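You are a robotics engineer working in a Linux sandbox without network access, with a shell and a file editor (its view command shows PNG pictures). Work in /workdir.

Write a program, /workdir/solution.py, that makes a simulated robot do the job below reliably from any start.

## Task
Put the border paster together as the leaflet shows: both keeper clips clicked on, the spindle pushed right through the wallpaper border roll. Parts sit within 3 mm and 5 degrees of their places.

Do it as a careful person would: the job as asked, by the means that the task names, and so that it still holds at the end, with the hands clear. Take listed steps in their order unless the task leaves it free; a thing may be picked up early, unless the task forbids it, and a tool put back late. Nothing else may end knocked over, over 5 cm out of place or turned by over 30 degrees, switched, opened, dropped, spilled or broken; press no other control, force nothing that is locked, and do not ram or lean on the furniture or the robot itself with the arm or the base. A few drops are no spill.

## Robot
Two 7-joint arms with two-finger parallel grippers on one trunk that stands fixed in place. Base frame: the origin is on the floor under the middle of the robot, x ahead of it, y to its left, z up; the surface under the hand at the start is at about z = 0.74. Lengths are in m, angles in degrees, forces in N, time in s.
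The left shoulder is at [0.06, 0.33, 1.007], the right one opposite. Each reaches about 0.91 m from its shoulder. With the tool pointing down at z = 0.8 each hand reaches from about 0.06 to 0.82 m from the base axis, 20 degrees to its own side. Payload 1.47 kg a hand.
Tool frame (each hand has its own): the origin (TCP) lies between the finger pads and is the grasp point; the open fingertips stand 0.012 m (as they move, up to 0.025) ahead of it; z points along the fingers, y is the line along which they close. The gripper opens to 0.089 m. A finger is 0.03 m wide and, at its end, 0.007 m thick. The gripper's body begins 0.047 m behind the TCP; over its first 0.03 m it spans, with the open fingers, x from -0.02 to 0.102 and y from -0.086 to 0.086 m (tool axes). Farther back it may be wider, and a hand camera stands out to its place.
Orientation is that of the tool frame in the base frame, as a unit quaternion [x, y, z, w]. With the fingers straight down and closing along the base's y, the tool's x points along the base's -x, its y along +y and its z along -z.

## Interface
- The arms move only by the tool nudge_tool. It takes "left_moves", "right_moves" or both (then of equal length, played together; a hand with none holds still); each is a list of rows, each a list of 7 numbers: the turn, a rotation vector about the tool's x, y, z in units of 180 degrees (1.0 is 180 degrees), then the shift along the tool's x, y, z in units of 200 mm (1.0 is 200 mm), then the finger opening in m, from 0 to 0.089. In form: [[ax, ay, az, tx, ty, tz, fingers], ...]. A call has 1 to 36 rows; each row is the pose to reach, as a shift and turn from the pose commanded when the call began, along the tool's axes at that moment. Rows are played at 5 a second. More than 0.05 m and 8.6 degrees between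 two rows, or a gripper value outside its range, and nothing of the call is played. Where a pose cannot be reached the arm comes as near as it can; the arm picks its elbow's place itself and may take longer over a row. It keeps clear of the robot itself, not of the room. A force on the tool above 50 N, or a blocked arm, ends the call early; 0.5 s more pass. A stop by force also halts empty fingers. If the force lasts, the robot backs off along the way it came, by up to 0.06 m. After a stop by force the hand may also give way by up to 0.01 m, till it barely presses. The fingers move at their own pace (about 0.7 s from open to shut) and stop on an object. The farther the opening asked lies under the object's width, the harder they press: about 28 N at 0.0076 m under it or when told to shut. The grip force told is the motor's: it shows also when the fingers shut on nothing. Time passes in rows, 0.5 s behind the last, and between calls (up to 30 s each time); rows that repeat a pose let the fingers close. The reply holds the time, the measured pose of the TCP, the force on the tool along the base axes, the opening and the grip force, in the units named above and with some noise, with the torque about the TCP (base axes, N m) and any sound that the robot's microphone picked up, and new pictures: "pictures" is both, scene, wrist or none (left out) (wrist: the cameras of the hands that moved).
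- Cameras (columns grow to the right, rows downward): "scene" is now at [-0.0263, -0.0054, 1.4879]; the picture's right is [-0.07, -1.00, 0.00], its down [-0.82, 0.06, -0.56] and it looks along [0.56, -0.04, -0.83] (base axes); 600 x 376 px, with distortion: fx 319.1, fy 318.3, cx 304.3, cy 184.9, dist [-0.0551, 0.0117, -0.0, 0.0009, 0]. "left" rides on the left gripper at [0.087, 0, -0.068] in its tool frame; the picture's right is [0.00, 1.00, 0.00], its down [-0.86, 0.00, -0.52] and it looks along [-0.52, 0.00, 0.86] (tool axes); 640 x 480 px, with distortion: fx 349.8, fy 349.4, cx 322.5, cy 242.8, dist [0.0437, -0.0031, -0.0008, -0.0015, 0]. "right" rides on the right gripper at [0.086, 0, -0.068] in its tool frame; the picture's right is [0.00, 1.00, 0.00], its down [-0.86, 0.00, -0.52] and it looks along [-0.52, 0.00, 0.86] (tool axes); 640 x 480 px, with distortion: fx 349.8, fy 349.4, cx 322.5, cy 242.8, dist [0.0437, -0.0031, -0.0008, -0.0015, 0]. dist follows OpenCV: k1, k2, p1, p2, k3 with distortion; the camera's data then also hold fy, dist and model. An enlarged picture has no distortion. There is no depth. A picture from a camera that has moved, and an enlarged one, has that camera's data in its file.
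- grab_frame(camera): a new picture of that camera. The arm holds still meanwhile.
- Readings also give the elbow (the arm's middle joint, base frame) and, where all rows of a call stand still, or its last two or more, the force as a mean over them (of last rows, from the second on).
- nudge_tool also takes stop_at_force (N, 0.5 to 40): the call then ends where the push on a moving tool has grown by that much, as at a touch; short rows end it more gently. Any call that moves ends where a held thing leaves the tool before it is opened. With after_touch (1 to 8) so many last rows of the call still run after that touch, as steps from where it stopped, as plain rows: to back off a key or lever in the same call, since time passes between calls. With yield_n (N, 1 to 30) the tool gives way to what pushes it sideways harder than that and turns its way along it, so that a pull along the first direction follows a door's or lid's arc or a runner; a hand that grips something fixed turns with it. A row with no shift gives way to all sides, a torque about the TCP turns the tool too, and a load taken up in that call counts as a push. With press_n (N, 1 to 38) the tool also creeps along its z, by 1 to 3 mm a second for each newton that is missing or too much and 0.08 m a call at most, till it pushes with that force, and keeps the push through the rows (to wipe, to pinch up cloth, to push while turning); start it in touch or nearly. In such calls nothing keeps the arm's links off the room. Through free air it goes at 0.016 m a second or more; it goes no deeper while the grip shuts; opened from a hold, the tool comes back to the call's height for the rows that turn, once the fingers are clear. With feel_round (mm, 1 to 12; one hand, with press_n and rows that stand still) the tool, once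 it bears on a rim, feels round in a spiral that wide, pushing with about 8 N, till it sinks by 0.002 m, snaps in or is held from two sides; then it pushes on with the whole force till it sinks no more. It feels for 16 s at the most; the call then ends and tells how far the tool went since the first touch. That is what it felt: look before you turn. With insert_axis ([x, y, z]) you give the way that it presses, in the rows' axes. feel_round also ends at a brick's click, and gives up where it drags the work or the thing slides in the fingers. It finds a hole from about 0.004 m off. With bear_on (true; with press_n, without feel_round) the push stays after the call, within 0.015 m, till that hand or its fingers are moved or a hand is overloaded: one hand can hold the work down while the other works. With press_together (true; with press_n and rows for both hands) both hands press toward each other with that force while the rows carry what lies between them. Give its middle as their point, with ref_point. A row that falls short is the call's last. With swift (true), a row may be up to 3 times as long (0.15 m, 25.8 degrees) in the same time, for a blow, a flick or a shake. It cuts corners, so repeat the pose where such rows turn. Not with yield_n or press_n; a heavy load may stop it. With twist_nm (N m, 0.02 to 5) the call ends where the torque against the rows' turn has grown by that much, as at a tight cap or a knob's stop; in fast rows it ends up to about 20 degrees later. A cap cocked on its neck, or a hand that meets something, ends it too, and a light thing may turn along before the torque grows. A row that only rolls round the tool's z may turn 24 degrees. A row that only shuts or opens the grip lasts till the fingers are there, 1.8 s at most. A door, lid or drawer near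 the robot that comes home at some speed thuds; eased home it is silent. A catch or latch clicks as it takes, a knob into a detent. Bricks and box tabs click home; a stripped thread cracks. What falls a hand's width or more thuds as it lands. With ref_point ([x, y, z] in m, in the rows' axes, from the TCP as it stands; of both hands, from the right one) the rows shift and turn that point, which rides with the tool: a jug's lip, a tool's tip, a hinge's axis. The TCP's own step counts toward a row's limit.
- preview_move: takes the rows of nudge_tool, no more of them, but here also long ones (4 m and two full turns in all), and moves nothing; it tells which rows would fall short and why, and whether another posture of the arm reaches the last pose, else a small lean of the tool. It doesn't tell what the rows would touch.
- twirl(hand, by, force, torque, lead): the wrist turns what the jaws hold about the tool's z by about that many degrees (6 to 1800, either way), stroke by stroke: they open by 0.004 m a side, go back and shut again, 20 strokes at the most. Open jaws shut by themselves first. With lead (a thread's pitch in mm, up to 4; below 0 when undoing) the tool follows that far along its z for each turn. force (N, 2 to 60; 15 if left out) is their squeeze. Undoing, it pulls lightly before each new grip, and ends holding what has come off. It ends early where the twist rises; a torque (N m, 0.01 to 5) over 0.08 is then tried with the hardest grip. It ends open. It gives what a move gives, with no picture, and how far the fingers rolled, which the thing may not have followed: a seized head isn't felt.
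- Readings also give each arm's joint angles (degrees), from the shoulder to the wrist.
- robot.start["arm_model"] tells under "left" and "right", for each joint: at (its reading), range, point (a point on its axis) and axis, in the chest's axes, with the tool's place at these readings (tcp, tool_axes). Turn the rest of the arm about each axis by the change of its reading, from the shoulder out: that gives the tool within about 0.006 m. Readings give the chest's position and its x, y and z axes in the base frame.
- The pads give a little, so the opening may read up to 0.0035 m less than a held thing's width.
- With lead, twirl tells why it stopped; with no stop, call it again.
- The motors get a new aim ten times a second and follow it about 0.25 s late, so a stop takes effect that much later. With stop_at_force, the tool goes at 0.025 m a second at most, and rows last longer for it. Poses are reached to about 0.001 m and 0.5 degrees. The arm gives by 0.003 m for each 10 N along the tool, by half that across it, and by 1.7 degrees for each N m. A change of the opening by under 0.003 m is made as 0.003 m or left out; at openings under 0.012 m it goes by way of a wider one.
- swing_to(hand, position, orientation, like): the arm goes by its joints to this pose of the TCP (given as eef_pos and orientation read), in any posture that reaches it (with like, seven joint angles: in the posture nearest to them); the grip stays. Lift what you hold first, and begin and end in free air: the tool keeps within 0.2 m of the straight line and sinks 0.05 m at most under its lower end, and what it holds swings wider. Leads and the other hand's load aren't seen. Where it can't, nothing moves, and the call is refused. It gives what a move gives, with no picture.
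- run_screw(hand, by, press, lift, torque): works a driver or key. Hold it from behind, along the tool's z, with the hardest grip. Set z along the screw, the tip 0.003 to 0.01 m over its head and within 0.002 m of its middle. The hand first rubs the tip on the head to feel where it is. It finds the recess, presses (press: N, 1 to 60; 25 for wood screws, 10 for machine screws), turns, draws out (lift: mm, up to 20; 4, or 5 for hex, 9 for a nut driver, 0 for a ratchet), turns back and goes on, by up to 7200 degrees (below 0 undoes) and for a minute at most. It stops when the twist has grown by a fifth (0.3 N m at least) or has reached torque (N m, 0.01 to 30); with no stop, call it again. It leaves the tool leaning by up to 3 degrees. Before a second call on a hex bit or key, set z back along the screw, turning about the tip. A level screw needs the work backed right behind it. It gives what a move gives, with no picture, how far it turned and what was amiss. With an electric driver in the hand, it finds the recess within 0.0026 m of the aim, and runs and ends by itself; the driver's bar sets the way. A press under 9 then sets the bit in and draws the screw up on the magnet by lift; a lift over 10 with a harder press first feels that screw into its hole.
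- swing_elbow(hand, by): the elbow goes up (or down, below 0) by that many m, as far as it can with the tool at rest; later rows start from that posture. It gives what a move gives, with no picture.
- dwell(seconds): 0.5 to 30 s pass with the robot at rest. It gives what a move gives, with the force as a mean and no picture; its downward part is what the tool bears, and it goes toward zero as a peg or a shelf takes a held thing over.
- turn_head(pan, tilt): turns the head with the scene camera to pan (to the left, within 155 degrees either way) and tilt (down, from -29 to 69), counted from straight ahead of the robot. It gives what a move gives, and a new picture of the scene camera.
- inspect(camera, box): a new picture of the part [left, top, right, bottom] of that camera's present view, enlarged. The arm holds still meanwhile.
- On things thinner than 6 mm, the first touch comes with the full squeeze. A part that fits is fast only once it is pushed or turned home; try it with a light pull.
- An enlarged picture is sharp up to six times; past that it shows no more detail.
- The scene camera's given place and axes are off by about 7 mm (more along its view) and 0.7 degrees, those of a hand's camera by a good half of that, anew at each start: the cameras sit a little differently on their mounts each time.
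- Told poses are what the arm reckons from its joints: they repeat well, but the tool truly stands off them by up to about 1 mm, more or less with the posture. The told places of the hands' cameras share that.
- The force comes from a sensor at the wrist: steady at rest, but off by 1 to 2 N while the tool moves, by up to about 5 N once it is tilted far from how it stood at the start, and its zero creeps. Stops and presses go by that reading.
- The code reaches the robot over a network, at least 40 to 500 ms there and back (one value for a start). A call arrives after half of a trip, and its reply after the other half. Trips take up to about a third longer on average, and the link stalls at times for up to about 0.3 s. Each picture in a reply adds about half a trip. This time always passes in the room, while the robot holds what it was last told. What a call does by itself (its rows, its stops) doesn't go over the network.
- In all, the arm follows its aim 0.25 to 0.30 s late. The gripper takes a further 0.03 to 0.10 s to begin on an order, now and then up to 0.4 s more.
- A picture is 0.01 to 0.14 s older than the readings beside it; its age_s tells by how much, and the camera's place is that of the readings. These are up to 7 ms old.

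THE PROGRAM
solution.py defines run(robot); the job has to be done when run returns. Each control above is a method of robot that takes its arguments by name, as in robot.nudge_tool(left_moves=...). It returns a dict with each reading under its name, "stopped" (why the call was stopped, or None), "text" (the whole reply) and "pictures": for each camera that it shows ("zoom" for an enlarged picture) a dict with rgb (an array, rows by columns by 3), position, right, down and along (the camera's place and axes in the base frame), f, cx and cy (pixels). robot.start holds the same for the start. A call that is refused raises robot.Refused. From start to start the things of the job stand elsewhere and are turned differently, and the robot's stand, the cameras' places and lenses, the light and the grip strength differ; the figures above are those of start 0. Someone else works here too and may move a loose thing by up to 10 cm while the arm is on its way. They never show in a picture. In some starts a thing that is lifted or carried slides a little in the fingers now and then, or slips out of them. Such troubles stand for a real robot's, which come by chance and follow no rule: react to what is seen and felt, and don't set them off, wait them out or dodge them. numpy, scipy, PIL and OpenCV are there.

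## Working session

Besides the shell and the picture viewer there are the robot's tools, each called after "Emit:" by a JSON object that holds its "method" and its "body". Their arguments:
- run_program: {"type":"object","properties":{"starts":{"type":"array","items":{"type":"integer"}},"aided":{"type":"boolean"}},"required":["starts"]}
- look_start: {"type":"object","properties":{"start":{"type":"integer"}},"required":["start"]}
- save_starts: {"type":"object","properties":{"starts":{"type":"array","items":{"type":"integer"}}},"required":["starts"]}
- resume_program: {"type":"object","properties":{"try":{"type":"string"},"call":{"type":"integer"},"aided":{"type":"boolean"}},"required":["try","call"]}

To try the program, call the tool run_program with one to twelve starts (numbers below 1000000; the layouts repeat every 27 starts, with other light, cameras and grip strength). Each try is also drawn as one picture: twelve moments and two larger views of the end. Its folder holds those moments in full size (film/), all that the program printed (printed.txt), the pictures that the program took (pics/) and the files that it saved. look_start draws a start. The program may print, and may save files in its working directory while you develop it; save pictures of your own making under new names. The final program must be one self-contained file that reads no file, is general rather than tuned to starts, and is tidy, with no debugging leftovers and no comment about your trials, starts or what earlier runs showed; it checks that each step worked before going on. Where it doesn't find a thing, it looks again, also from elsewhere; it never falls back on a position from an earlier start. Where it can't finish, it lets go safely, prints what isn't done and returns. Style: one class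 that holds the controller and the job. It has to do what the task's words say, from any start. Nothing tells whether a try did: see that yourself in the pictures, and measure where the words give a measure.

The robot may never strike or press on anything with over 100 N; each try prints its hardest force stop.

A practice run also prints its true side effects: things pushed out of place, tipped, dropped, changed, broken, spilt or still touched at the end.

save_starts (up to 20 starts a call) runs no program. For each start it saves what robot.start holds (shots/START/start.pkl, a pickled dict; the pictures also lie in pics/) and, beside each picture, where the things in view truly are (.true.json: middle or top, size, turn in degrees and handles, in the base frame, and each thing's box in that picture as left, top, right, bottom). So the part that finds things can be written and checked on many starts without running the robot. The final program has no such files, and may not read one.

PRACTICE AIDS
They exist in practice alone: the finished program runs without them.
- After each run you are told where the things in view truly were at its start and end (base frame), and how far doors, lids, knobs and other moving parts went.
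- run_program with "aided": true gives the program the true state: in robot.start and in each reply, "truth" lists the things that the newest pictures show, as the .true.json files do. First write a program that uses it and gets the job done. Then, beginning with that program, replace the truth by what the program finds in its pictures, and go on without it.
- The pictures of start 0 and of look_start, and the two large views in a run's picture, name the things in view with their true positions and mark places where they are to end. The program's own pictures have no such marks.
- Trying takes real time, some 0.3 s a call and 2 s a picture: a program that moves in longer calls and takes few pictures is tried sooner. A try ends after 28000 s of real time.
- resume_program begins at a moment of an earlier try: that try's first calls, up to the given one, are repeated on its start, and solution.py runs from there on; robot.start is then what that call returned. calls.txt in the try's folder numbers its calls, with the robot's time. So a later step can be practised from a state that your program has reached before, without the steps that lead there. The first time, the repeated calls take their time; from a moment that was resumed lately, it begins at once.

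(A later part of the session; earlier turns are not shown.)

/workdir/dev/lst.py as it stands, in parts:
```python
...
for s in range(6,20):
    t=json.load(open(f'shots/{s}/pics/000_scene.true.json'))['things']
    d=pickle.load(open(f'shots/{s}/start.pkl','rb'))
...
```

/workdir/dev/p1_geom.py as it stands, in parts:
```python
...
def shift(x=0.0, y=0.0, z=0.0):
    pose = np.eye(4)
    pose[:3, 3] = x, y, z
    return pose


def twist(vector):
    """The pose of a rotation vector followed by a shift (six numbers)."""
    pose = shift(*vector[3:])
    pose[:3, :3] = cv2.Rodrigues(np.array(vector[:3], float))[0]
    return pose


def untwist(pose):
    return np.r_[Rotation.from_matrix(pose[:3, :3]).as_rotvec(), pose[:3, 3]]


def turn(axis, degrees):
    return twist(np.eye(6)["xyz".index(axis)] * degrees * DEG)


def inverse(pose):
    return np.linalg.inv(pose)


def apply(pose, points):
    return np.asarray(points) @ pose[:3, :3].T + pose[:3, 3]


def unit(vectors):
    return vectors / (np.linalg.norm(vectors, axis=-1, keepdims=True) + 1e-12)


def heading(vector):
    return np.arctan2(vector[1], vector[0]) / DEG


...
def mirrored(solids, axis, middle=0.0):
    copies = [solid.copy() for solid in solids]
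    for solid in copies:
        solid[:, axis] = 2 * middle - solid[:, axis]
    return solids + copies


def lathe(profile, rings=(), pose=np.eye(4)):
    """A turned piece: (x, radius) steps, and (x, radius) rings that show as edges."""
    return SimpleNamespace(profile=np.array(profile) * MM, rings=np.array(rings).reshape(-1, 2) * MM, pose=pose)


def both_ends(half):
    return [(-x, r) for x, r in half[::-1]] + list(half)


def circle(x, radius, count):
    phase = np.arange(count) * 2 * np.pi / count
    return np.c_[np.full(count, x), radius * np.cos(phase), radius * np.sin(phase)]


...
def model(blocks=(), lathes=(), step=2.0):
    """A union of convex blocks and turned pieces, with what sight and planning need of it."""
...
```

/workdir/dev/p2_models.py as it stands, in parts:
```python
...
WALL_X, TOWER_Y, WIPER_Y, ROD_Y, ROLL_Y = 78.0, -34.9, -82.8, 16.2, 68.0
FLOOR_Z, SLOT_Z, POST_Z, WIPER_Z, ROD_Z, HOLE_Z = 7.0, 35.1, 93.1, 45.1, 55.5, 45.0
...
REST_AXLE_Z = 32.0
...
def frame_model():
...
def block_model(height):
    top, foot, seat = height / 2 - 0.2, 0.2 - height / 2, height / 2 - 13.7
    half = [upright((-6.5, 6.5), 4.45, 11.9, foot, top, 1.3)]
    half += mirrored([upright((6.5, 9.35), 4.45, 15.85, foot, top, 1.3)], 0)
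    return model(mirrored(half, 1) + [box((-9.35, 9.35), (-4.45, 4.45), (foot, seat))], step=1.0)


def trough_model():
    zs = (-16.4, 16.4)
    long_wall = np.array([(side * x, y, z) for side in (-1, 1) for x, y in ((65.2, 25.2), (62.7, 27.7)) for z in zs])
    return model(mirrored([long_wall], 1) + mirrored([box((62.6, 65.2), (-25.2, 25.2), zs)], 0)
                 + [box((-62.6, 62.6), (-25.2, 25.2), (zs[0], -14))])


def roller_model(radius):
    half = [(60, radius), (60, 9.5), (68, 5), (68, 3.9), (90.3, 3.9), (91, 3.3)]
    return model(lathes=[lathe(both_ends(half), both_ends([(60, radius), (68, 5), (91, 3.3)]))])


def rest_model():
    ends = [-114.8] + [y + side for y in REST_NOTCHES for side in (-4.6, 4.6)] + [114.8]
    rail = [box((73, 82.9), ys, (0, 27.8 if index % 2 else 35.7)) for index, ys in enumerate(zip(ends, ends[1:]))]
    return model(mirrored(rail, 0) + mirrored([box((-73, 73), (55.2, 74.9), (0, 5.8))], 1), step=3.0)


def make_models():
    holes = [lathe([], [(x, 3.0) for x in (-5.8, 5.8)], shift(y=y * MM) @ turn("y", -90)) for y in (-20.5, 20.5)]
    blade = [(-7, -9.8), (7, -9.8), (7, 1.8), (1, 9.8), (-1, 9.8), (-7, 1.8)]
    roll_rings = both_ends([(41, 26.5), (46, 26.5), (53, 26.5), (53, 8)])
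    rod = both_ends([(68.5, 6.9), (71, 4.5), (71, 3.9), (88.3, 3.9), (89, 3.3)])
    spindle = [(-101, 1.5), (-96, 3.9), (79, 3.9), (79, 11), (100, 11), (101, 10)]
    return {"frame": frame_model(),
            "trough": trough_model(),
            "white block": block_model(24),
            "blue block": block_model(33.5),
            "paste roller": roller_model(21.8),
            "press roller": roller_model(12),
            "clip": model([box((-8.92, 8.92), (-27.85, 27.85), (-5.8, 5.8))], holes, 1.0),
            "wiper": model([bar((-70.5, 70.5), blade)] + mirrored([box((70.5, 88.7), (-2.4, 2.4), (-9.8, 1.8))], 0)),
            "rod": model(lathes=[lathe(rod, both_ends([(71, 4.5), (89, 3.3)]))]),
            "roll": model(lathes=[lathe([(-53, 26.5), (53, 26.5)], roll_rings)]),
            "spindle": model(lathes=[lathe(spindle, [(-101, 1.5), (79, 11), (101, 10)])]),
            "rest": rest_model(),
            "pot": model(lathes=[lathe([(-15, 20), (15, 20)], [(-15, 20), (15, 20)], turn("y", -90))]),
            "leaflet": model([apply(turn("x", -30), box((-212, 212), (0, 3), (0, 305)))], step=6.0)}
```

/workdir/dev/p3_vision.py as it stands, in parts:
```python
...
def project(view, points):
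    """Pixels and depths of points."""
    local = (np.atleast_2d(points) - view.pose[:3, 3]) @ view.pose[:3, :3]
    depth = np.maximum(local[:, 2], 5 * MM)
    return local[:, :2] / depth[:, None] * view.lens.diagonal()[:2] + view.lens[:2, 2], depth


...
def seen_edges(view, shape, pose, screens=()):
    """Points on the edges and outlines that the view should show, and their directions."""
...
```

```bash
cd /workdir; python3 - <<'E'
s=open('dev/p2_models.py').read()
i=s.index('def make_models():')
s=s[:i]+'''def clip_model():
    holes = [lathe([], [(x, 3.0) for x in (-5.8, 5.8)], shift(y=y * MM) @ turn("y", -90)) for y in (-20.5, 20.5)]
    return model([box((-8.92, 8.92), (-27.85, 27.85), (-5.8, 5.8))], holes, 1.0)


def wiper_model():
    blade = [(-7, -9.8), (7, -9.8), (7, 1.8), (1, 9.8), (-1, 9.8), (-7, 1.8)]
    return model([bar((-70.5, 70.5), blade)] + mirrored([box((70.5, 88.7), (-2.4, 2.4), (-9.8, 1.8))], 0))


def turned_model(profile, rings, pose=np.eye(4)):
    return model(lathes=[lathe(profile, rings, pose)])


def pinch(axis, width, depth, x=0.0, y=0.0, z=0.0):
    """A way to hold a thing: the axis to close along, and how far the fingertips go past a point of it."""
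    return SimpleNamespace(axis="xyz".index(axis), width=width * MM, depth=depth * MM, point=np.array([x, y, z]) * MM)


def kind(shape, colours, count=1, pinches=(), slide=0.0, lead=0.0, axle_heights=(), two_way=True):
    """A sort of thing. Those with axle heights are round about x; two-way ones may be turned end for end.

    slide is how far a grip may lie off its point, lead how far above its place a part first meets the frame.
    """
    return SimpleNamespace(shape=shape, colours=colours, count=count, pinches=pinches, slide=slide * MM,
                           lead=lead * MM, axle_heights=np.array(axle_heights) * MM, round=bool(axle_heights),
                           twins=[turn("z", 0), turn("z", 180)][:1 + two_way])


def make_kinds():
    rod = both_ends([(68.5, 6.9), (71, 4.5), (71, 3.9), (88.3, 3.9), (89, 3.3)])
    spindle = [(-101, 1.5), (-96, 3.9), (79, 3.9), (79, 11), (100, 11), (101, 10)]
    roll_rings = both_ends([(41, 26.5), (46, 26.5), (53, 26.5), (53, 8)])
    neutral = ("white", "grey", "black")
    kinds = {
        "leaflet": kind(model([apply(turn("x", -30), box((-212, 212), (0, 3), (0, 305)))], step=6.0),
                        neutral + ("green",), two_way=False),
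        "frame": kind(frame_model(), ("green",), two_way=False,
                      pinches=[pinch("x", 11.9, 8, x, 60, 64) for x in (-WALL_X, WALL_X)]),
        "rest": kind(rest_model(), ("wood",), two_way=False),
        "trough": kind(trough_model(), ("yellow",), 1, [pinch("y", 55.4, 4), pinch("z", 32.8, 4)], 30, 8),
        "paste roller": kind(roller_model(21.8), ("white", "grey"), 1, [pinch("y", 43.6, 6)], 20, 14,
                             (21.8, REST_AXLE_Z)),
        "roll": kind(turned_model([(-53, 26.5), (53, 26.5)], roll_rings), neutral + ("blue",), 1,
                     [pinch("y", 53, 8)], 10, 8, (26.5,)),
        "press roller": kind(roller_model(12), neutral, 1, [pinch("y", 24, 8)], 20, 14, (12, REST_AXLE_Z)),
        "wiper": kind(wiper_model(), ("red",), 1, [pinch("y", 14, 3, z=-4), pinch("z", 19.6, 4)], 30, 20),
        "pot": kind(turned_model([(-15, 20), (15, 20)], [(-15, 20), (15, 20)], turn("y", -90)), ("yellow",)),
        "spindle": kind(turned_model(spindle, [(-101, 1.5), (79, 11), (101, 10)]), neutral, 1,
                        [pinch("y", 22, 6, x=96.5), pinch("y", 7.8, 4, x=10)], 0, 0, (7, REST_AXLE_Z), False),
        "rod": kind(turned_model(rod, both_ends([(71, 4.5), (89, 3.3)])), neutral, 1, [pinch("y", 13.8, 4.5)],
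                    40, 16, (9, REST_AXLE_Z)),
        "clip": kind(clip_model(), ("orange",), 2, [pinch("x", 17.8, 3.5), pinch("z", 11.6, 5)], 8, 10),
        "blue block": kind(block_model(33.5), ("blue",), 2,
                           [pinch("x", 18.7, 1), pinch("y", 31.7, 4), pinch("z", 33.1, 4)], 0, 35),
        "white block": kind(block_model(24), ("white", "grey"), 2,
                            [pinch("x", 18.7, 4), pinch("y", 31.7, 4), pinch("z", 23.6, 4)], 0, 59)}
    for name, sort in kinds.items():
        sort.name = name
    return kinds


def make_steps():
    """The leaflet's steps: each part's name and its place in the frame."""
    def single(name, y, z, x=0.0):
        return [(name, shift(x * MM, y * MM, z * MM))]

    def pair(name, z):
        return single(name, TOWER_Y, z, -WALL_X) + single(name, TOWER_Y, z, WALL_X)

    return (single("trough", TOWER_Y, FLOOR_Z + 16.5) + pair("white block", SLOT_Z + 12)
            + single("paste roller", TOWER_Y, SLOT_Z + 14) + pair("blue block", SLOT_Z + 40.7)
            + single("press roller", TOWER_Y, SLOT_Z + 47.7) + pair("clip", POST_Z + 5.9)
            + single("wiper", WIPER_Y, WIPER_Z + 10) + single("rod", ROD_Y, ROD_Z + 4)
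            + single("roll", ROLL_Y, 43.8) + single("spindle", ROLL_Y, HOLE_Z, 5))
'''
open('dev/p2_models.py','w').write(s)
E
cat > dev/p4_arm.py <<'E'


# ---------------------------------------------------------------- the arm and its gripper

WIDE_OPEN = 0.089
DOWN = turn("y", 180)
CAMERA_MOUNT = shift(0.0865, 0, -0.068) @ turn("y", -31.15) @ turn("z", 90)


def tip_reach(opening):
    """How far the fingertips stand ahead of the tool's origin; they swing on 55 mm links."""
    return np.sqrt(0.055 ** 2 - (opening / 2 - 0.009) ** 2) - 0.0303


def finger_model(opening):
    y, tip = opening / 2 / MM, tip_reach(opening) / MM
    outline = ((13.2, tip - 0.85), (14.6, tip - 2.25), (14.6, tip - 38))
    pad = np.array([(side * x, face, z) for side in (-1, 1) for face in (y, y + 2) for x, z in outline])
    return model(mirrored([pad, box((-14.6, 14.6), (y + 2, y + 7.6), (tip - 39.1, tip)),
                           box((-7.5, 7.5), (y + 7.6, y + 13.3), (tip - 36, tip - 10.4))], 1), step=1.0)


def link_model(opening):
    y, tip = opening / 2 / MM, tip_reach(opening) / MM
    outline = [(y + 2, tip - 37), (y + 18, tip - 37), (y + 44, tip - 64), (y - 2, tip - 64)]
    return model(mirrored([bar((-14, 14), outline)], 1), step=8.0)


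def hand_boxes(wide, narrow):
    """Boxes (low and high corner, one side of y) round a hand that moves between two openings, with room to spare."""
    inner, outer = narrow / 2 / MM, wide / 2 / MM
    back, tip = sorted(tip_reach(np.array([wide, narrow])) / MM)
    return np.array([[(-15.8, inner, back - 40), (15.8, outer + 8.2, tip + 1.5)],
                     [(-9, inner, back - 40), (9, outer + 14.5, tip - 9)],
                     [(-17, inner, back - 52), (17, outer + 22, tip - 36)],
                     [(-20, -1, -110), (20, max(outer + 45, 62), tip - 48)],
                     [(-27, -1, -84), (31, 57, -44)],
                     [(-62, -1, -330), (50, 60, -78)],
                     [(71, -1, -104), (106, 18, -62)],
                     [(27, -1, -140), (100, 14, -80)]]) * MM


def room_in(boxes, points):
    """The least gap between points and boxes that lie on both sides of y."""
    if not len(points):
        return np.inf
    points = np.c_[points[:, 0], np.abs(points[:, 1]), points[:, 2]].T[:, :, None]
    gaps = [np.maximum(boxes[:, 0, axis] - points[axis], points[axis] - boxes[:, 1, axis]) for axis in range(3)]
    return np.maximum(np.maximum(gaps[0], gaps[1]), gaps[2]).min()


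def lowest(boxes, pose):
    up = pose[2, :3]
    return pose[2, 3] + (np.minimum(boxes[:, 0] * up, boxes[:, 1] * up)[:, [0, 2]].sum(axis=1)
                         - abs(up[1]) * boxes[:, 1, 1]).min()


def make_arm(description, chest):
    tool = shift(*(chest + description["tcp"]))
    tool[:3, :3] = Rotation.from_matrix(np.array(description["tool_axes"]).T).as_matrix()
    return SimpleNamespace(points=chest + description["point"], axes=unit(np.array(description["axis"])), tool=tool,
                           zero=np.array(description["at"]), limits=np.array(description["range"]))


def arm_chain(arm, joints):
    """The tool's pose at these joint angles, and the joints' points and axes."""
    pose, points, axes = np.eye(4), [], []
    for point, axis, change in zip(arm.points, arm.axes, (joints - arm.zero) * DEG):
        points.append(apply(pose, point))
        axes.append(pose[:3, :3] @ axis)
        step = twist(np.r_[axis * change, 0, 0, 0])
        pose = pose @ at(step, point - apply(step, point))
    return pose @ arm.tool, np.array(points), np.array(axes)


def posture(arm, pose):
    """Joint angles for a tool pose with the elbow on top, or None if they lie near a limit."""
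    wrist = apply(pose, [0, 0, -0.24]) - arm.points[0]
    if not 0.2 < np.linalg.norm(wrist) < 0.83:
        return None
    joints = np.array([heading(wrist) * arm.axes[0, 2], 15, 0, 100, 0, 70, 0])
    free = [0, 1, 3, 4, 5, 6]
    for step in range(25):
        reached, points, axes = arm_chain(arm, joints)
        spin = cv2.Rodrigues(pose[:3, :3] @ reached[:3, :3].T)[0][:, 0]
        miss = np.r_[pose[:3, 3] - reached[:3, 3], 0.3 * spin]
        if step == 0:
            joints[6] = spin @ axes[6] / DEG
        elif np.linalg.norm(miss) > 0.5 * MM:
            slopes = np.c_[np.cross(axes, reached[:3, 3] - points), 0.3 * axes][free]
            change = np.linalg.solve(slopes @ slopes.T + 1e-4 * np.eye(6), slopes @ miss) / DEG
            joints[free] += change * min(1, 25 / np.abs(change).max())
        else:
            joints[6] = (joints[6] + 180) % 360 - 180
            margin = np.minimum(joints - arm.limits[:, 0], arm.limits[:, 1] - joints)
            return joints if margin.min() > 10 and joints[3] > 28 else None
    return None


def glide(start, end, step, spin=None):
    """Poses from start to end that set off and arrive gently; spin is the turn about the vertical, in degrees."""
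    rest = untwist(end @ inverse(start))[:3] if spin is None else untwist(turn("z", -spin) @ end @ inverse(start))[:3]
    way = end[:3, 3] - start[:3, 3]
    count = max(np.linalg.norm(way) / step, (abs(spin or 0) + np.linalg.norm(rest) / DEG) / 8)
    count = int(count) + 1 + 2 * int(count > 1)
    pace = np.minimum(np.minimum(np.arange(count), np.arange(count)[::-1]) / 3 + 1 / 3, 1) if count > 4 else np.ones(count)
    return [at(turn("z", (spin or 0) * share) @ twist(np.r_[rest * share, 0, 0, 0]) @ start, start[:3, 3] + way * share)
            for share in np.cumsum(pace) / pace.sum()]


def camera_pose(target, bearing, slope, distance):
    """The tool pose whose camera sees the target from this distance, looking along bearing and down by slope."""
    camera = turn("z", bearing) @ turn("y", slope + 8 - 90 + 31.15) @ DOWN @ CAMERA_MOUNT
    sight = apply(turn("z", bearing) @ turn("y", slope), [distance, 0, 0])
    return at(camera, target - sight) @ inverse(CAMERA_MOUNT)
E
cat > dev/lib.py <<'E'
import pickle,time,sys,json
exec(''.join(open(f'/workdir/dev/{n}.py').read() for n in ('p1_geom','p2_models','p3_vision','p4_arm')))
np.set_printoptions(precision=2,suppress=True,linewidth=200)
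def overlay(view,items,fx=1,flip=True,screens=()):
    im=cv2.resize(view.rgb[:,:,::-1],None,fx=fx,fy=fx,interpolation=cv2.INTER_CUBIC)
    for k,(sh,T) in enumerate(items):
        P,_=seen_edges(view,sh,T,[o for j,o in enumerate(items) if j!=k]+list(screens))
        if len(P):
            for u,v in (project(view,P)[0]+0.5)*fx-0.5: cv2.circle(im,(int(u*16),int(v*16)),13,(255,0,255),-1,cv2.LINE_AA,4)
    return np.ascontiguousarray(im[::-1,::-1]) if flip else im
def grid(ims,cols,out,fx=1.0):
    ims=list(ims)
    while len(ims)%cols: ims.append(ims[0]*0)
    g=np.vstack([np.hstack(ims[i:i+cols]) for i in range(0,len(ims),cols)])
    if fx!=1: g=cv2.resize(g,None,fx=fx,fy=fx,interpolation=cv2.INTER_CUBIC if fx>1 else cv2.INTER_AREA)
    cv2.imwrite(out,g)
def fmt(T):
    e=Rotation.from_matrix(T[:3,:3]).as_euler('ZYX',degrees=True); return f"p {T[:3,3]*1000} ypr {e}"
E
cat > dev/t10.py <<'E'
exec(open('dev/lib.py').read())
t=time.time();K=make_kinds();print(time.time()-t,{k:len(v.shape.skin) for k,v in K.items()})
d=pickle.load(open('shots/0/start.pkl','rb'))
for h in HANDS:
    arm=make_arm(d['arm_model'][h],np.array(d['chest position']))
    for yaw in (0,90,180,-90):
        t=time.time(); print(h,yaw,posture(arm,shift(0.5,0,0.8)@turn('z',yaw)@DOWN),round(time.time()-t,4))
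    y=0.33 if h=='left' else -0.33
    for z in (0.77,0.85,0.95,1.1):
        r=[x for x in np.arange(0.1,1,0.01) if posture(arm,shift(x,y,z)@turn('z',180)@DOWN) is not None]; print(z,r[0],r[-1],posture(arm,shift(r[-1],y,z)@turn('z',180)@DOWN))
print(fmt(camera_pose(np.array([0.5,0,0.74]),180,82,0.4))); print(camera_pose(np.array([0.5,0,0.74]),180,82,0.4)@CAMERA_MOUNT)
t=time.time(); finger_model(0.05); print(time.time()-t); link_model(0.05); print(time.time()-t)
E
python3 dev/t10.py
```

```text
1.0749640464782715 {'leaflet': 14920, 'frame': 17742, 'rest': 7184, 'trough': 3255, 'paste roller': 2822, 'roll': 3074, 'press roller': 1638, 'wiper': 1158, 'pot': 756, 'spindle': 833, 'rod': 896, 'clip': 410, 'blue block': 718, 'white block': 510}
left 0 [  36.85   27.58    0.    109.02    0.     43.4  -143.15] 0.0015
left 90 [ 36.86  27.58   0.   109.01   0.    43.4  -53.14] 0.0012
left 180 [ 36.85  27.59   0.   108.99   0.    43.41  36.85] 0.0013
left -90 [ 36.85  27.59   0.   109.     0.    43.41 126.85] 0.0012
0.77 0.32999999999999985 0.7799999999999997 [-0.01 71.32  0.   37.04  0.   71.63 -0.01]
0.85 0.29999999999999993 0.7699999999999997 [-0.01 61.54  0.   41.82  0.   76.62 -0.01]
0.95 0.14999999999999997 0.7499999999999997 [-0.01 53.85  0.   39.2   0.01 86.93 -0.01]
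1.1 0.1 0.6799999999999997 [ -0.01  38.27   0.    40.6    0.01 101.11  -0.01]
right 0 [  36.89   27.63    0.    108.97    0.     43.41 -143.12] 0.0012
right 90 [ 36.9   27.62   0.   108.98   0.01  43.4  126.88] 0.0014
right 180 [ 36.89  27.61   0.   109.     0.01  43.4   36.88] 0.0011
right -90 [ 36.88  27.62   0.   108.98   0.    43.4  -53.13] 0.0014
0.77 0.32999999999999985 0.7799999999999997 [ 0.02 71.2   0.   37.26  0.   71.52  0.01]
0.85 0.29999999999999993 0.7699999999999997 [ 0.02 61.44  0.   42.01  0.   76.54  0.01]
0.95 0.14999999999999997 0.7499999999999997 [ 0.02 53.73  0.   39.42  0.   86.84  0.01]
1.1 0.1 0.6799999999999997 [  0.02  38.16   0.    40.8    0.   101.03   0.01]
p [ 516.82   -0.   1033.17] ypr [ -0.   -31.15 180.  ]
[[-0.   -1.   -0.    0.56]
 [-1.    0.    0.   -0.  ]
 [-0.    0.   -1.    1.14]
 [ 0.    0.    0.    1.  ]]
0.029138565063476562
0.03222393989562988
```

```bash
cd /workdir; cat > dev/t10.py <<'E'
exec(open('dev/lib.py').read())
exec(open('dev/p4_arm.py').read().replace("return joints if margin.min() > 10 and joints[3] > 28 else None","return joints").replace("0.2 < np","0.05 < np"))
d=pickle.load(open('shots/0/start.pkl','rb'))
arm=make_arm(d['arm_model']['right'],np.array(d['chest position']))
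for z in (0.77,0.85,0.9):
  for r in (0.16,0.18,0.2,0.22,0.24,0.26,0.3):
    print(z,r,posture(arm,shift(0.06+r,-0.33,z)@turn('z',180)@DOWN))
m=[]
for s in range(20):
    for x in json.load(open(f'shots/{s}/pics/000_scene.true.json'))['things']:
        c=np.array(x['centre'][:2]); r=min(np.hypot(c[0]-0.06,abs(c[1])-0.33),9)
        if r<0.26: m.append((s,x['name'][:9],c.round(2).tolist(),round(float(r),2)))
print(m)
E
python3 dev/t10.py
```

```text
0.77 0.16 [  0.07 -49.98   0.   191.32   0.    38.66   0.06]
0.77 0.18 [  0.06 -37.97   0.   187.     0.01  30.98   0.05]
0.77 0.2 [  0.06 -29.72   0.   182.95   0.01  26.78   0.04]
0.77 0.22 [  0.05 -23.34   0.   179.02   0.01  24.32   0.04]
0.77 0.24 [  0.05 -18.17   0.   175.18   0.01  22.99   0.03]
0.77 0.26 [  0.05 -13.53   0.   171.33   0.01  22.2    0.03]
0.77 0.3 [  0.04  -5.94   0.   163.62   0.01  22.33   0.02]
0.85 0.16 [  0.07 -72.63   0.   183.23  -0.    69.41   0.06]
0.85 0.18 [  0.06 -62.25   0.   180.41   0.    61.85   0.05]
0.85 0.2 [  0.05 -53.2    0.   177.32   0.    55.89   0.05]
0.85 0.22 [  0.05 -45.48   0.   174.11   0.    51.37   0.04]
0.85 0.24 [  0.05 -38.75   0.   170.78   0.    47.97   0.04]
0.85 0.26 [  0.04 -32.85   0.   167.4    0.    45.45   0.03]
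0.85 0.3 [  0.04 -22.59   0.   160.27   0.    42.32   0.03]
0.9 0.16 [  0.07 -73.98   0.   175.37  -0.    78.61   0.06]
0.9 0.18 [  0.06 -66.     0.   173.24  -0.    72.76   0.05]
0.9 0.2 [  0.05 -58.51   0.   170.8   -0.    67.71   0.05]
0.9 0.22 [  0.05 -51.66   0.   168.14   0.    63.53   0.04]
0.9 0.24 [  0.05 -45.38   0.   165.28   0.    60.1    0.04]
0.9 0.26 [  0.04 -39.68   0.   162.32   0.    57.37   0.03]
0.9 0.3 [  0.04 -29.28   0.   155.81   0.    53.47   0.03]
[(1, 'guide rod', [0.26, 0.26], 0.21), (1, 'keeper cl', [0.26, -0.32], 0.2), (2, 'ribbed pa', [0.27, 0.25], 0.23), (2, 'keeper cl', [0.27, -0.21], 0.24), (3, 'ribbed pa', [0.29, 0.29], 0.23), (3, 'keeper cl', [0.26, -0.2], 0.24), (3, 'keeper cl', [0.27, -0.35], 0.21), (4, 'ribbed pa', [0.31, 0.29], 0.26), (5, 'white bea', [0.29, 0.2], 0.26), (8, 'blue bear', [0.32, -0.34], 0.26), (8, 'ribbed pa', [0.29, 0.28], 0.24), (8, 'keeper cl', [0.29, -0.21], 0.26), (9, 'guide rod', [0.26, 0.23], 0.22), (9, 'keeper cl', [0.26, -0.26], 0.21), (9, 'keeper cl', [0.26, -0.4], 0.21), (11, 'keeper cl', [0.29, -0.22], 0.26), (12, 'keeper cl', [0.27, -0.29], 0.21), (13, 'ribbed pa', [0.31, 0.34], 0.25), (14, 'keeper cl', [0.29, -0.21], 0.26), (14, 'keeper cl', [0.31, -0.28], 0.26), (15, 'ribbed pa', [0.3, 0.23], 0.26), (15, 'wiper bar', [0.28, -0.37], 0.23), (19, 'white bea', [0.26, -0.36], 0.21), (19, 'ribbed pa', [0.28, 0.3], 0.23)]
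```

```bash
cd /workdir; python3 - <<'E'
s=open('dev/p4_arm.py').read()
i=s.index('def posture(arm, pose):'); j=s.index('def camera_pose')
s=s[:i]+'''def solve_joints(arm, pose, joints, fixed=()):
    """Joint angles for a tool pose, found from those given; None if there are none."""
    joints = np.array(joints, float)
    free = [index for index in range(7) if index not in fixed]
    for step in range(25):
        reached, points, axes = arm_chain(arm, joints)
        spin = cv2.Rodrigues(pose[:3, :3] @ reached[:3, :3].T)[0][:, 0]
        miss = np.r_[pose[:3, 3] - reached[:3, 3], 0.3 * spin]
        if np.linalg.norm(miss) < 0.5 * MM:
            return np.r_[joints[:6], (joints[6] + 180) % 360 - 180]
        if step == 0:
            joints[6] += spin @ axes[6] / DEG
        else:
            slopes = np.c_[np.cross(axes, reached[:3, 3] - points), 0.3 * axes][free]
            change = np.linalg.solve(slopes @ slopes.T + 1e-4 * np.eye(6), slopes @ miss) / DEG
            joints[free] += change * min(1, 25 / np.abs(change).max())
    return None


def leeway(arm, joints):
    """Degrees left to the nearest joint limit or to a stretched elbow."""
    if joints is None:
        return 0.0
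    return min((joints - arm.limits[:, 0]).min(), (arm.limits[:, 1] - joints).min(), joints[3] - 20)


def posture(arm, pose, near=None):
    """Joint angles for a tool pose, or None. The elbow stays on top unless a limit makes it swing aside."""
    wrist = apply(pose, [0, 0, -0.24]) - arm.points[0]
    if not 0.16 < np.linalg.norm(wrist) < 0.8:
        return None
    bearing = heading(wrist) * arm.axes[0, 2]
    starts = [] if near is None else [(near, ())]
    starts.append(([bearing, 15, 0, 100, 0, 70, 0], (2,)))
    if np.linalg.norm(wrist) < 0.3:
        starts += [([bearing + side * 40, -30, -side * 30, 165, -side * 70, 35, 0], (4,)) for side in (1, -1)]
    for start, fixed in starts:
        joints = solve_joints(arm, pose, start, fixed)
        if leeway(arm, joints) > 7:
            return joints
    return None


def between(start, end, step):
    """Poses along the straight way from start to end, at most step apart."""
    spin = untwist(end @ inverse(start))[:3]
    way = end[:3, 3] - start[:3, 3]
    count = int(max(np.linalg.norm(way) / step, np.linalg.norm(spin) / DEG / min(8, step / MM))) + 1
    return [at(twist(np.r_[spin * share, 0, 0, 0]) @ start, start[:3, 3] + way * share)
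            for share in np.arange(1, count + 1) / count]


def raised(pose, by):
    return shift(z=by) @ pose


'''+s[j:]
open('dev/p4_arm.py','w').write(s)
E
cat > dev/t10.py <<'E'
exec(open('dev/lib.py').read())
d=pickle.load(open('shots/0/start.pkl','rb'))
for h,y in(('right',-0.33),('left',0.33)):
 arm=make_arm(d['arm_model'][h],np.array(d['chest position']))
 for r in (0.17,0.18,0.2,0.22,0.24,0.26):
    T=shift(0.06+r,y,0.767)@turn('z',180)@DOWN; q=posture(arm,T)
    print(r,q,None if q is None else (arm_chain(arm,q)[1][3],posture(arm,raised(T,0.13),q)))
E
python3 dev/t10.py
```

```text
0.17 None None
0.18 None None
0.2 None NoneTraceback (most recent call last):
  File "/workdir/dev/t10.py", line 7, in <module>
    print(r,q,None if q is None else (arm_chain(arm,q)[1][3],posture(arm,raised(T,0.13),q)))
                                                             ~~~~~~~^^^^^^^^^^^^^^^^^^^^^^
  File "<string>", line 579, in posture
  File "<string>", line 556, in solve_joints
ValueError: operands could not be broadcast together with shapes (7,7) (6,6) 
```

```bash
cd /workdir; sed -i 's/1e-4 \* np.eye(6), slopes @ miss/1e-4 * np.eye(len(free)), slopes @ miss/' dev/p4_arm.py; cat > dev/t10.py <<'E'
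exec(open('dev/lib.py').read())
d=pickle.load(open('shots/0/start.pkl','rb'))
for h,y in(('right',-0.33),):
 arm=make_arm(d['arm_model'][h],np.array(d['chest position']))
 for r in (0.18,0.2,0.22,0.24):
    T=shift(0.06+r,y,0.767)@turn('z',180)@DOWN; q=solve_joints(arm,T,[0,15,0,100,0,70,0],(2,))
    for j5 in range(0,-171,-10):
        q[4]=j5; q=solve_joints(arm,T,q,(4,))
        if q is None: break
        if j5%30==0: print(r,q.round(),arm_chain(arm,q)[1][3])
E
python3 dev/t10.py
```

```text
0.18 [  0. -36.   0. 187.   0.  29.   0.] [-0.07 -0.33  1.27]
0.18 [ 11. -37. -26. 186. -30.  32.  16.] [-0.07 -0.38  1.27]
0.18 [ 30. -46. -57. 183. -60.  45.  34.] [-0.08 -0.46  1.23]
0.18 [ 46. -98. -90. 180. -90.  98.  46.] [-0.1  -0.57  0.97]
0.18 [  29. -144. -124.  183. -120.  146.   34.] [-0.05 -0.44  0.75]
0.18 [  10. -151. -155.  186. -150.  156.   16.] [-0.04 -0.37  0.73]
0.2 [  0. -28.   0. 183.   0.  25.   0.] [-0.03 -0.33  1.29]
0.2 [ 16. -30. -28. 182. -30.  28.  18.] [-0.03 -0.38  1.28]
0.2 [ 38. -40. -61. 179. -60.  41.  36.] [-0.05 -0.47  1.25]
0.2 [ 54. -97. -89. 176. -90.  97.  49.] [-0.07 -0.6   0.97]
0.2 [  39. -149. -118.  179. -120.  148.   36.] [-0.01 -0.45  0.74]
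0.2 [  15. -157. -152.  182. -150.  159.   18.] [-0.   -0.37  0.72]
0.22 [  0. -22.   0. 179.   0.  23.   0.] [-0.   -0.33  1.3 ]
0.22 [ 21. -24. -32. 178. -30.  26.  19.] [-0.   -0.39  1.29]
0.22 [ 46. -37. -66. 175. -60.  39.  38.] [-0.01 -0.48  1.25]
0.22 [ 60. -96. -89. 172. -90.  96.  52.] [-0.04 -0.61  0.98]
0.22 [  48. -151. -111.  175. -120.  149.   38.] [ 0.01 -0.46  0.74]
0.22 [  22. -162. -147.  178. -150.  160.   19.] [ 0.03 -0.38  0.71]
0.24 [  0. -17.   0. 175.   0.  22.   0.] [ 0.02 -0.33  1.3 ]
0.24 [ 29. -20. -38. 174. -30.  25.  20.] [ 0.02 -0.39  1.3 ]
0.24 [ 54. -35. -72. 171. -60.  39.  40.] [ 0.01 -0.48  1.26]
0.24 [ 66. -95. -89. 168. -90.  96.  53.] [-0.01 -0.62  0.98]
0.24 [  58. -152. -104.  171. -120.  149.   40.] [ 0.04 -0.46  0.74]
0.24 [  32. -165. -138.  174. -150.  160.   20.] [ 0.05 -0.38  0.71]
```

```bash
cd /workdir; cat > dev/t10.py <<'E'
exec(open('dev/lib.py').read())
d=pickle.load(open('shots/0/start.pkl','rb'))
for h,y in(('right',-0.33),):
 arm=make_arm(d['arm_model'][h],np.array(d['chest position']))
 for r,z in ((0.16,0.767),(0.2,0.767),(0.24,0.767),(0.2,0.9),(0.35,0.9),(0.5,0.9),(0.5,0.8)):
    T=shift(0.06+r,y,z)@turn('z',180)@DOWN
    for j5 in (160,130):
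        q=solve_joints(arm,T,[0,5,0,150,j5,-25,0],(4,))
        if q is not None: print(r,z,q.round(),arm_chain(arm,q)[1][3])
E
python3 dev/t10.py
```

```text
0.16 0.767 [-109.    9.  118.  162.  160.  -23. -152.] [ 0.1  -0.36  1.3 ]
0.16 0.767 [ -91.   25.  110.  168.  130.  -31. -113.] [ 0.11 -0.44  1.28]
0.2 0.767 [ -67.    8.   75.  154.  160.  -25. -154.] [ 0.13 -0.36  1.29]
0.2 0.767 [ -78.   25.   94.  159.  130.  -33. -118.] [ 0.14 -0.43  1.28]
0.24 0.767 [ -41.   12.   48.  146.  160.  -27. -156.] [ 0.16 -0.36  1.29]
0.24 0.767 [ -66.   26.   81.  151.  130.  -35. -122.] [ 0.16 -0.44  1.27]
0.2 0.9 [  53.  -26.  -40.  148.  160.  -54. -152.] [ 0.03 -0.42  1.29]
0.2 0.9 [ -84.   64.  123.  154.  130.  -79. -105.] [ 0.13 -0.57  1.16]
0.35 0.9 [ -52.   19.   63.  117.  160.  -56. -159.] [ 0.17 -0.39  1.28]
0.35 0.9 [ -65.   47.   93.  121.  130.  -71. -129.] [ 0.2  -0.5   1.21]
0.5 0.9 [ -15.   42.   29.   72.  160.  -71. -167.] [ 0.29 -0.37  1.19]
0.5 0.9 [ -32.   55.   67.   75.  130.  -80. -148.] [ 0.3  -0.42  1.16]
0.5 0.8 [ -13.   48.   23.   78.  160.  -58. -166.] [ 0.31 -0.37  1.17]
0.5 0.8 [ -30.   58.   56.   82.  130.  -67. -147.] [ 0.31 -0.42  1.14]
```

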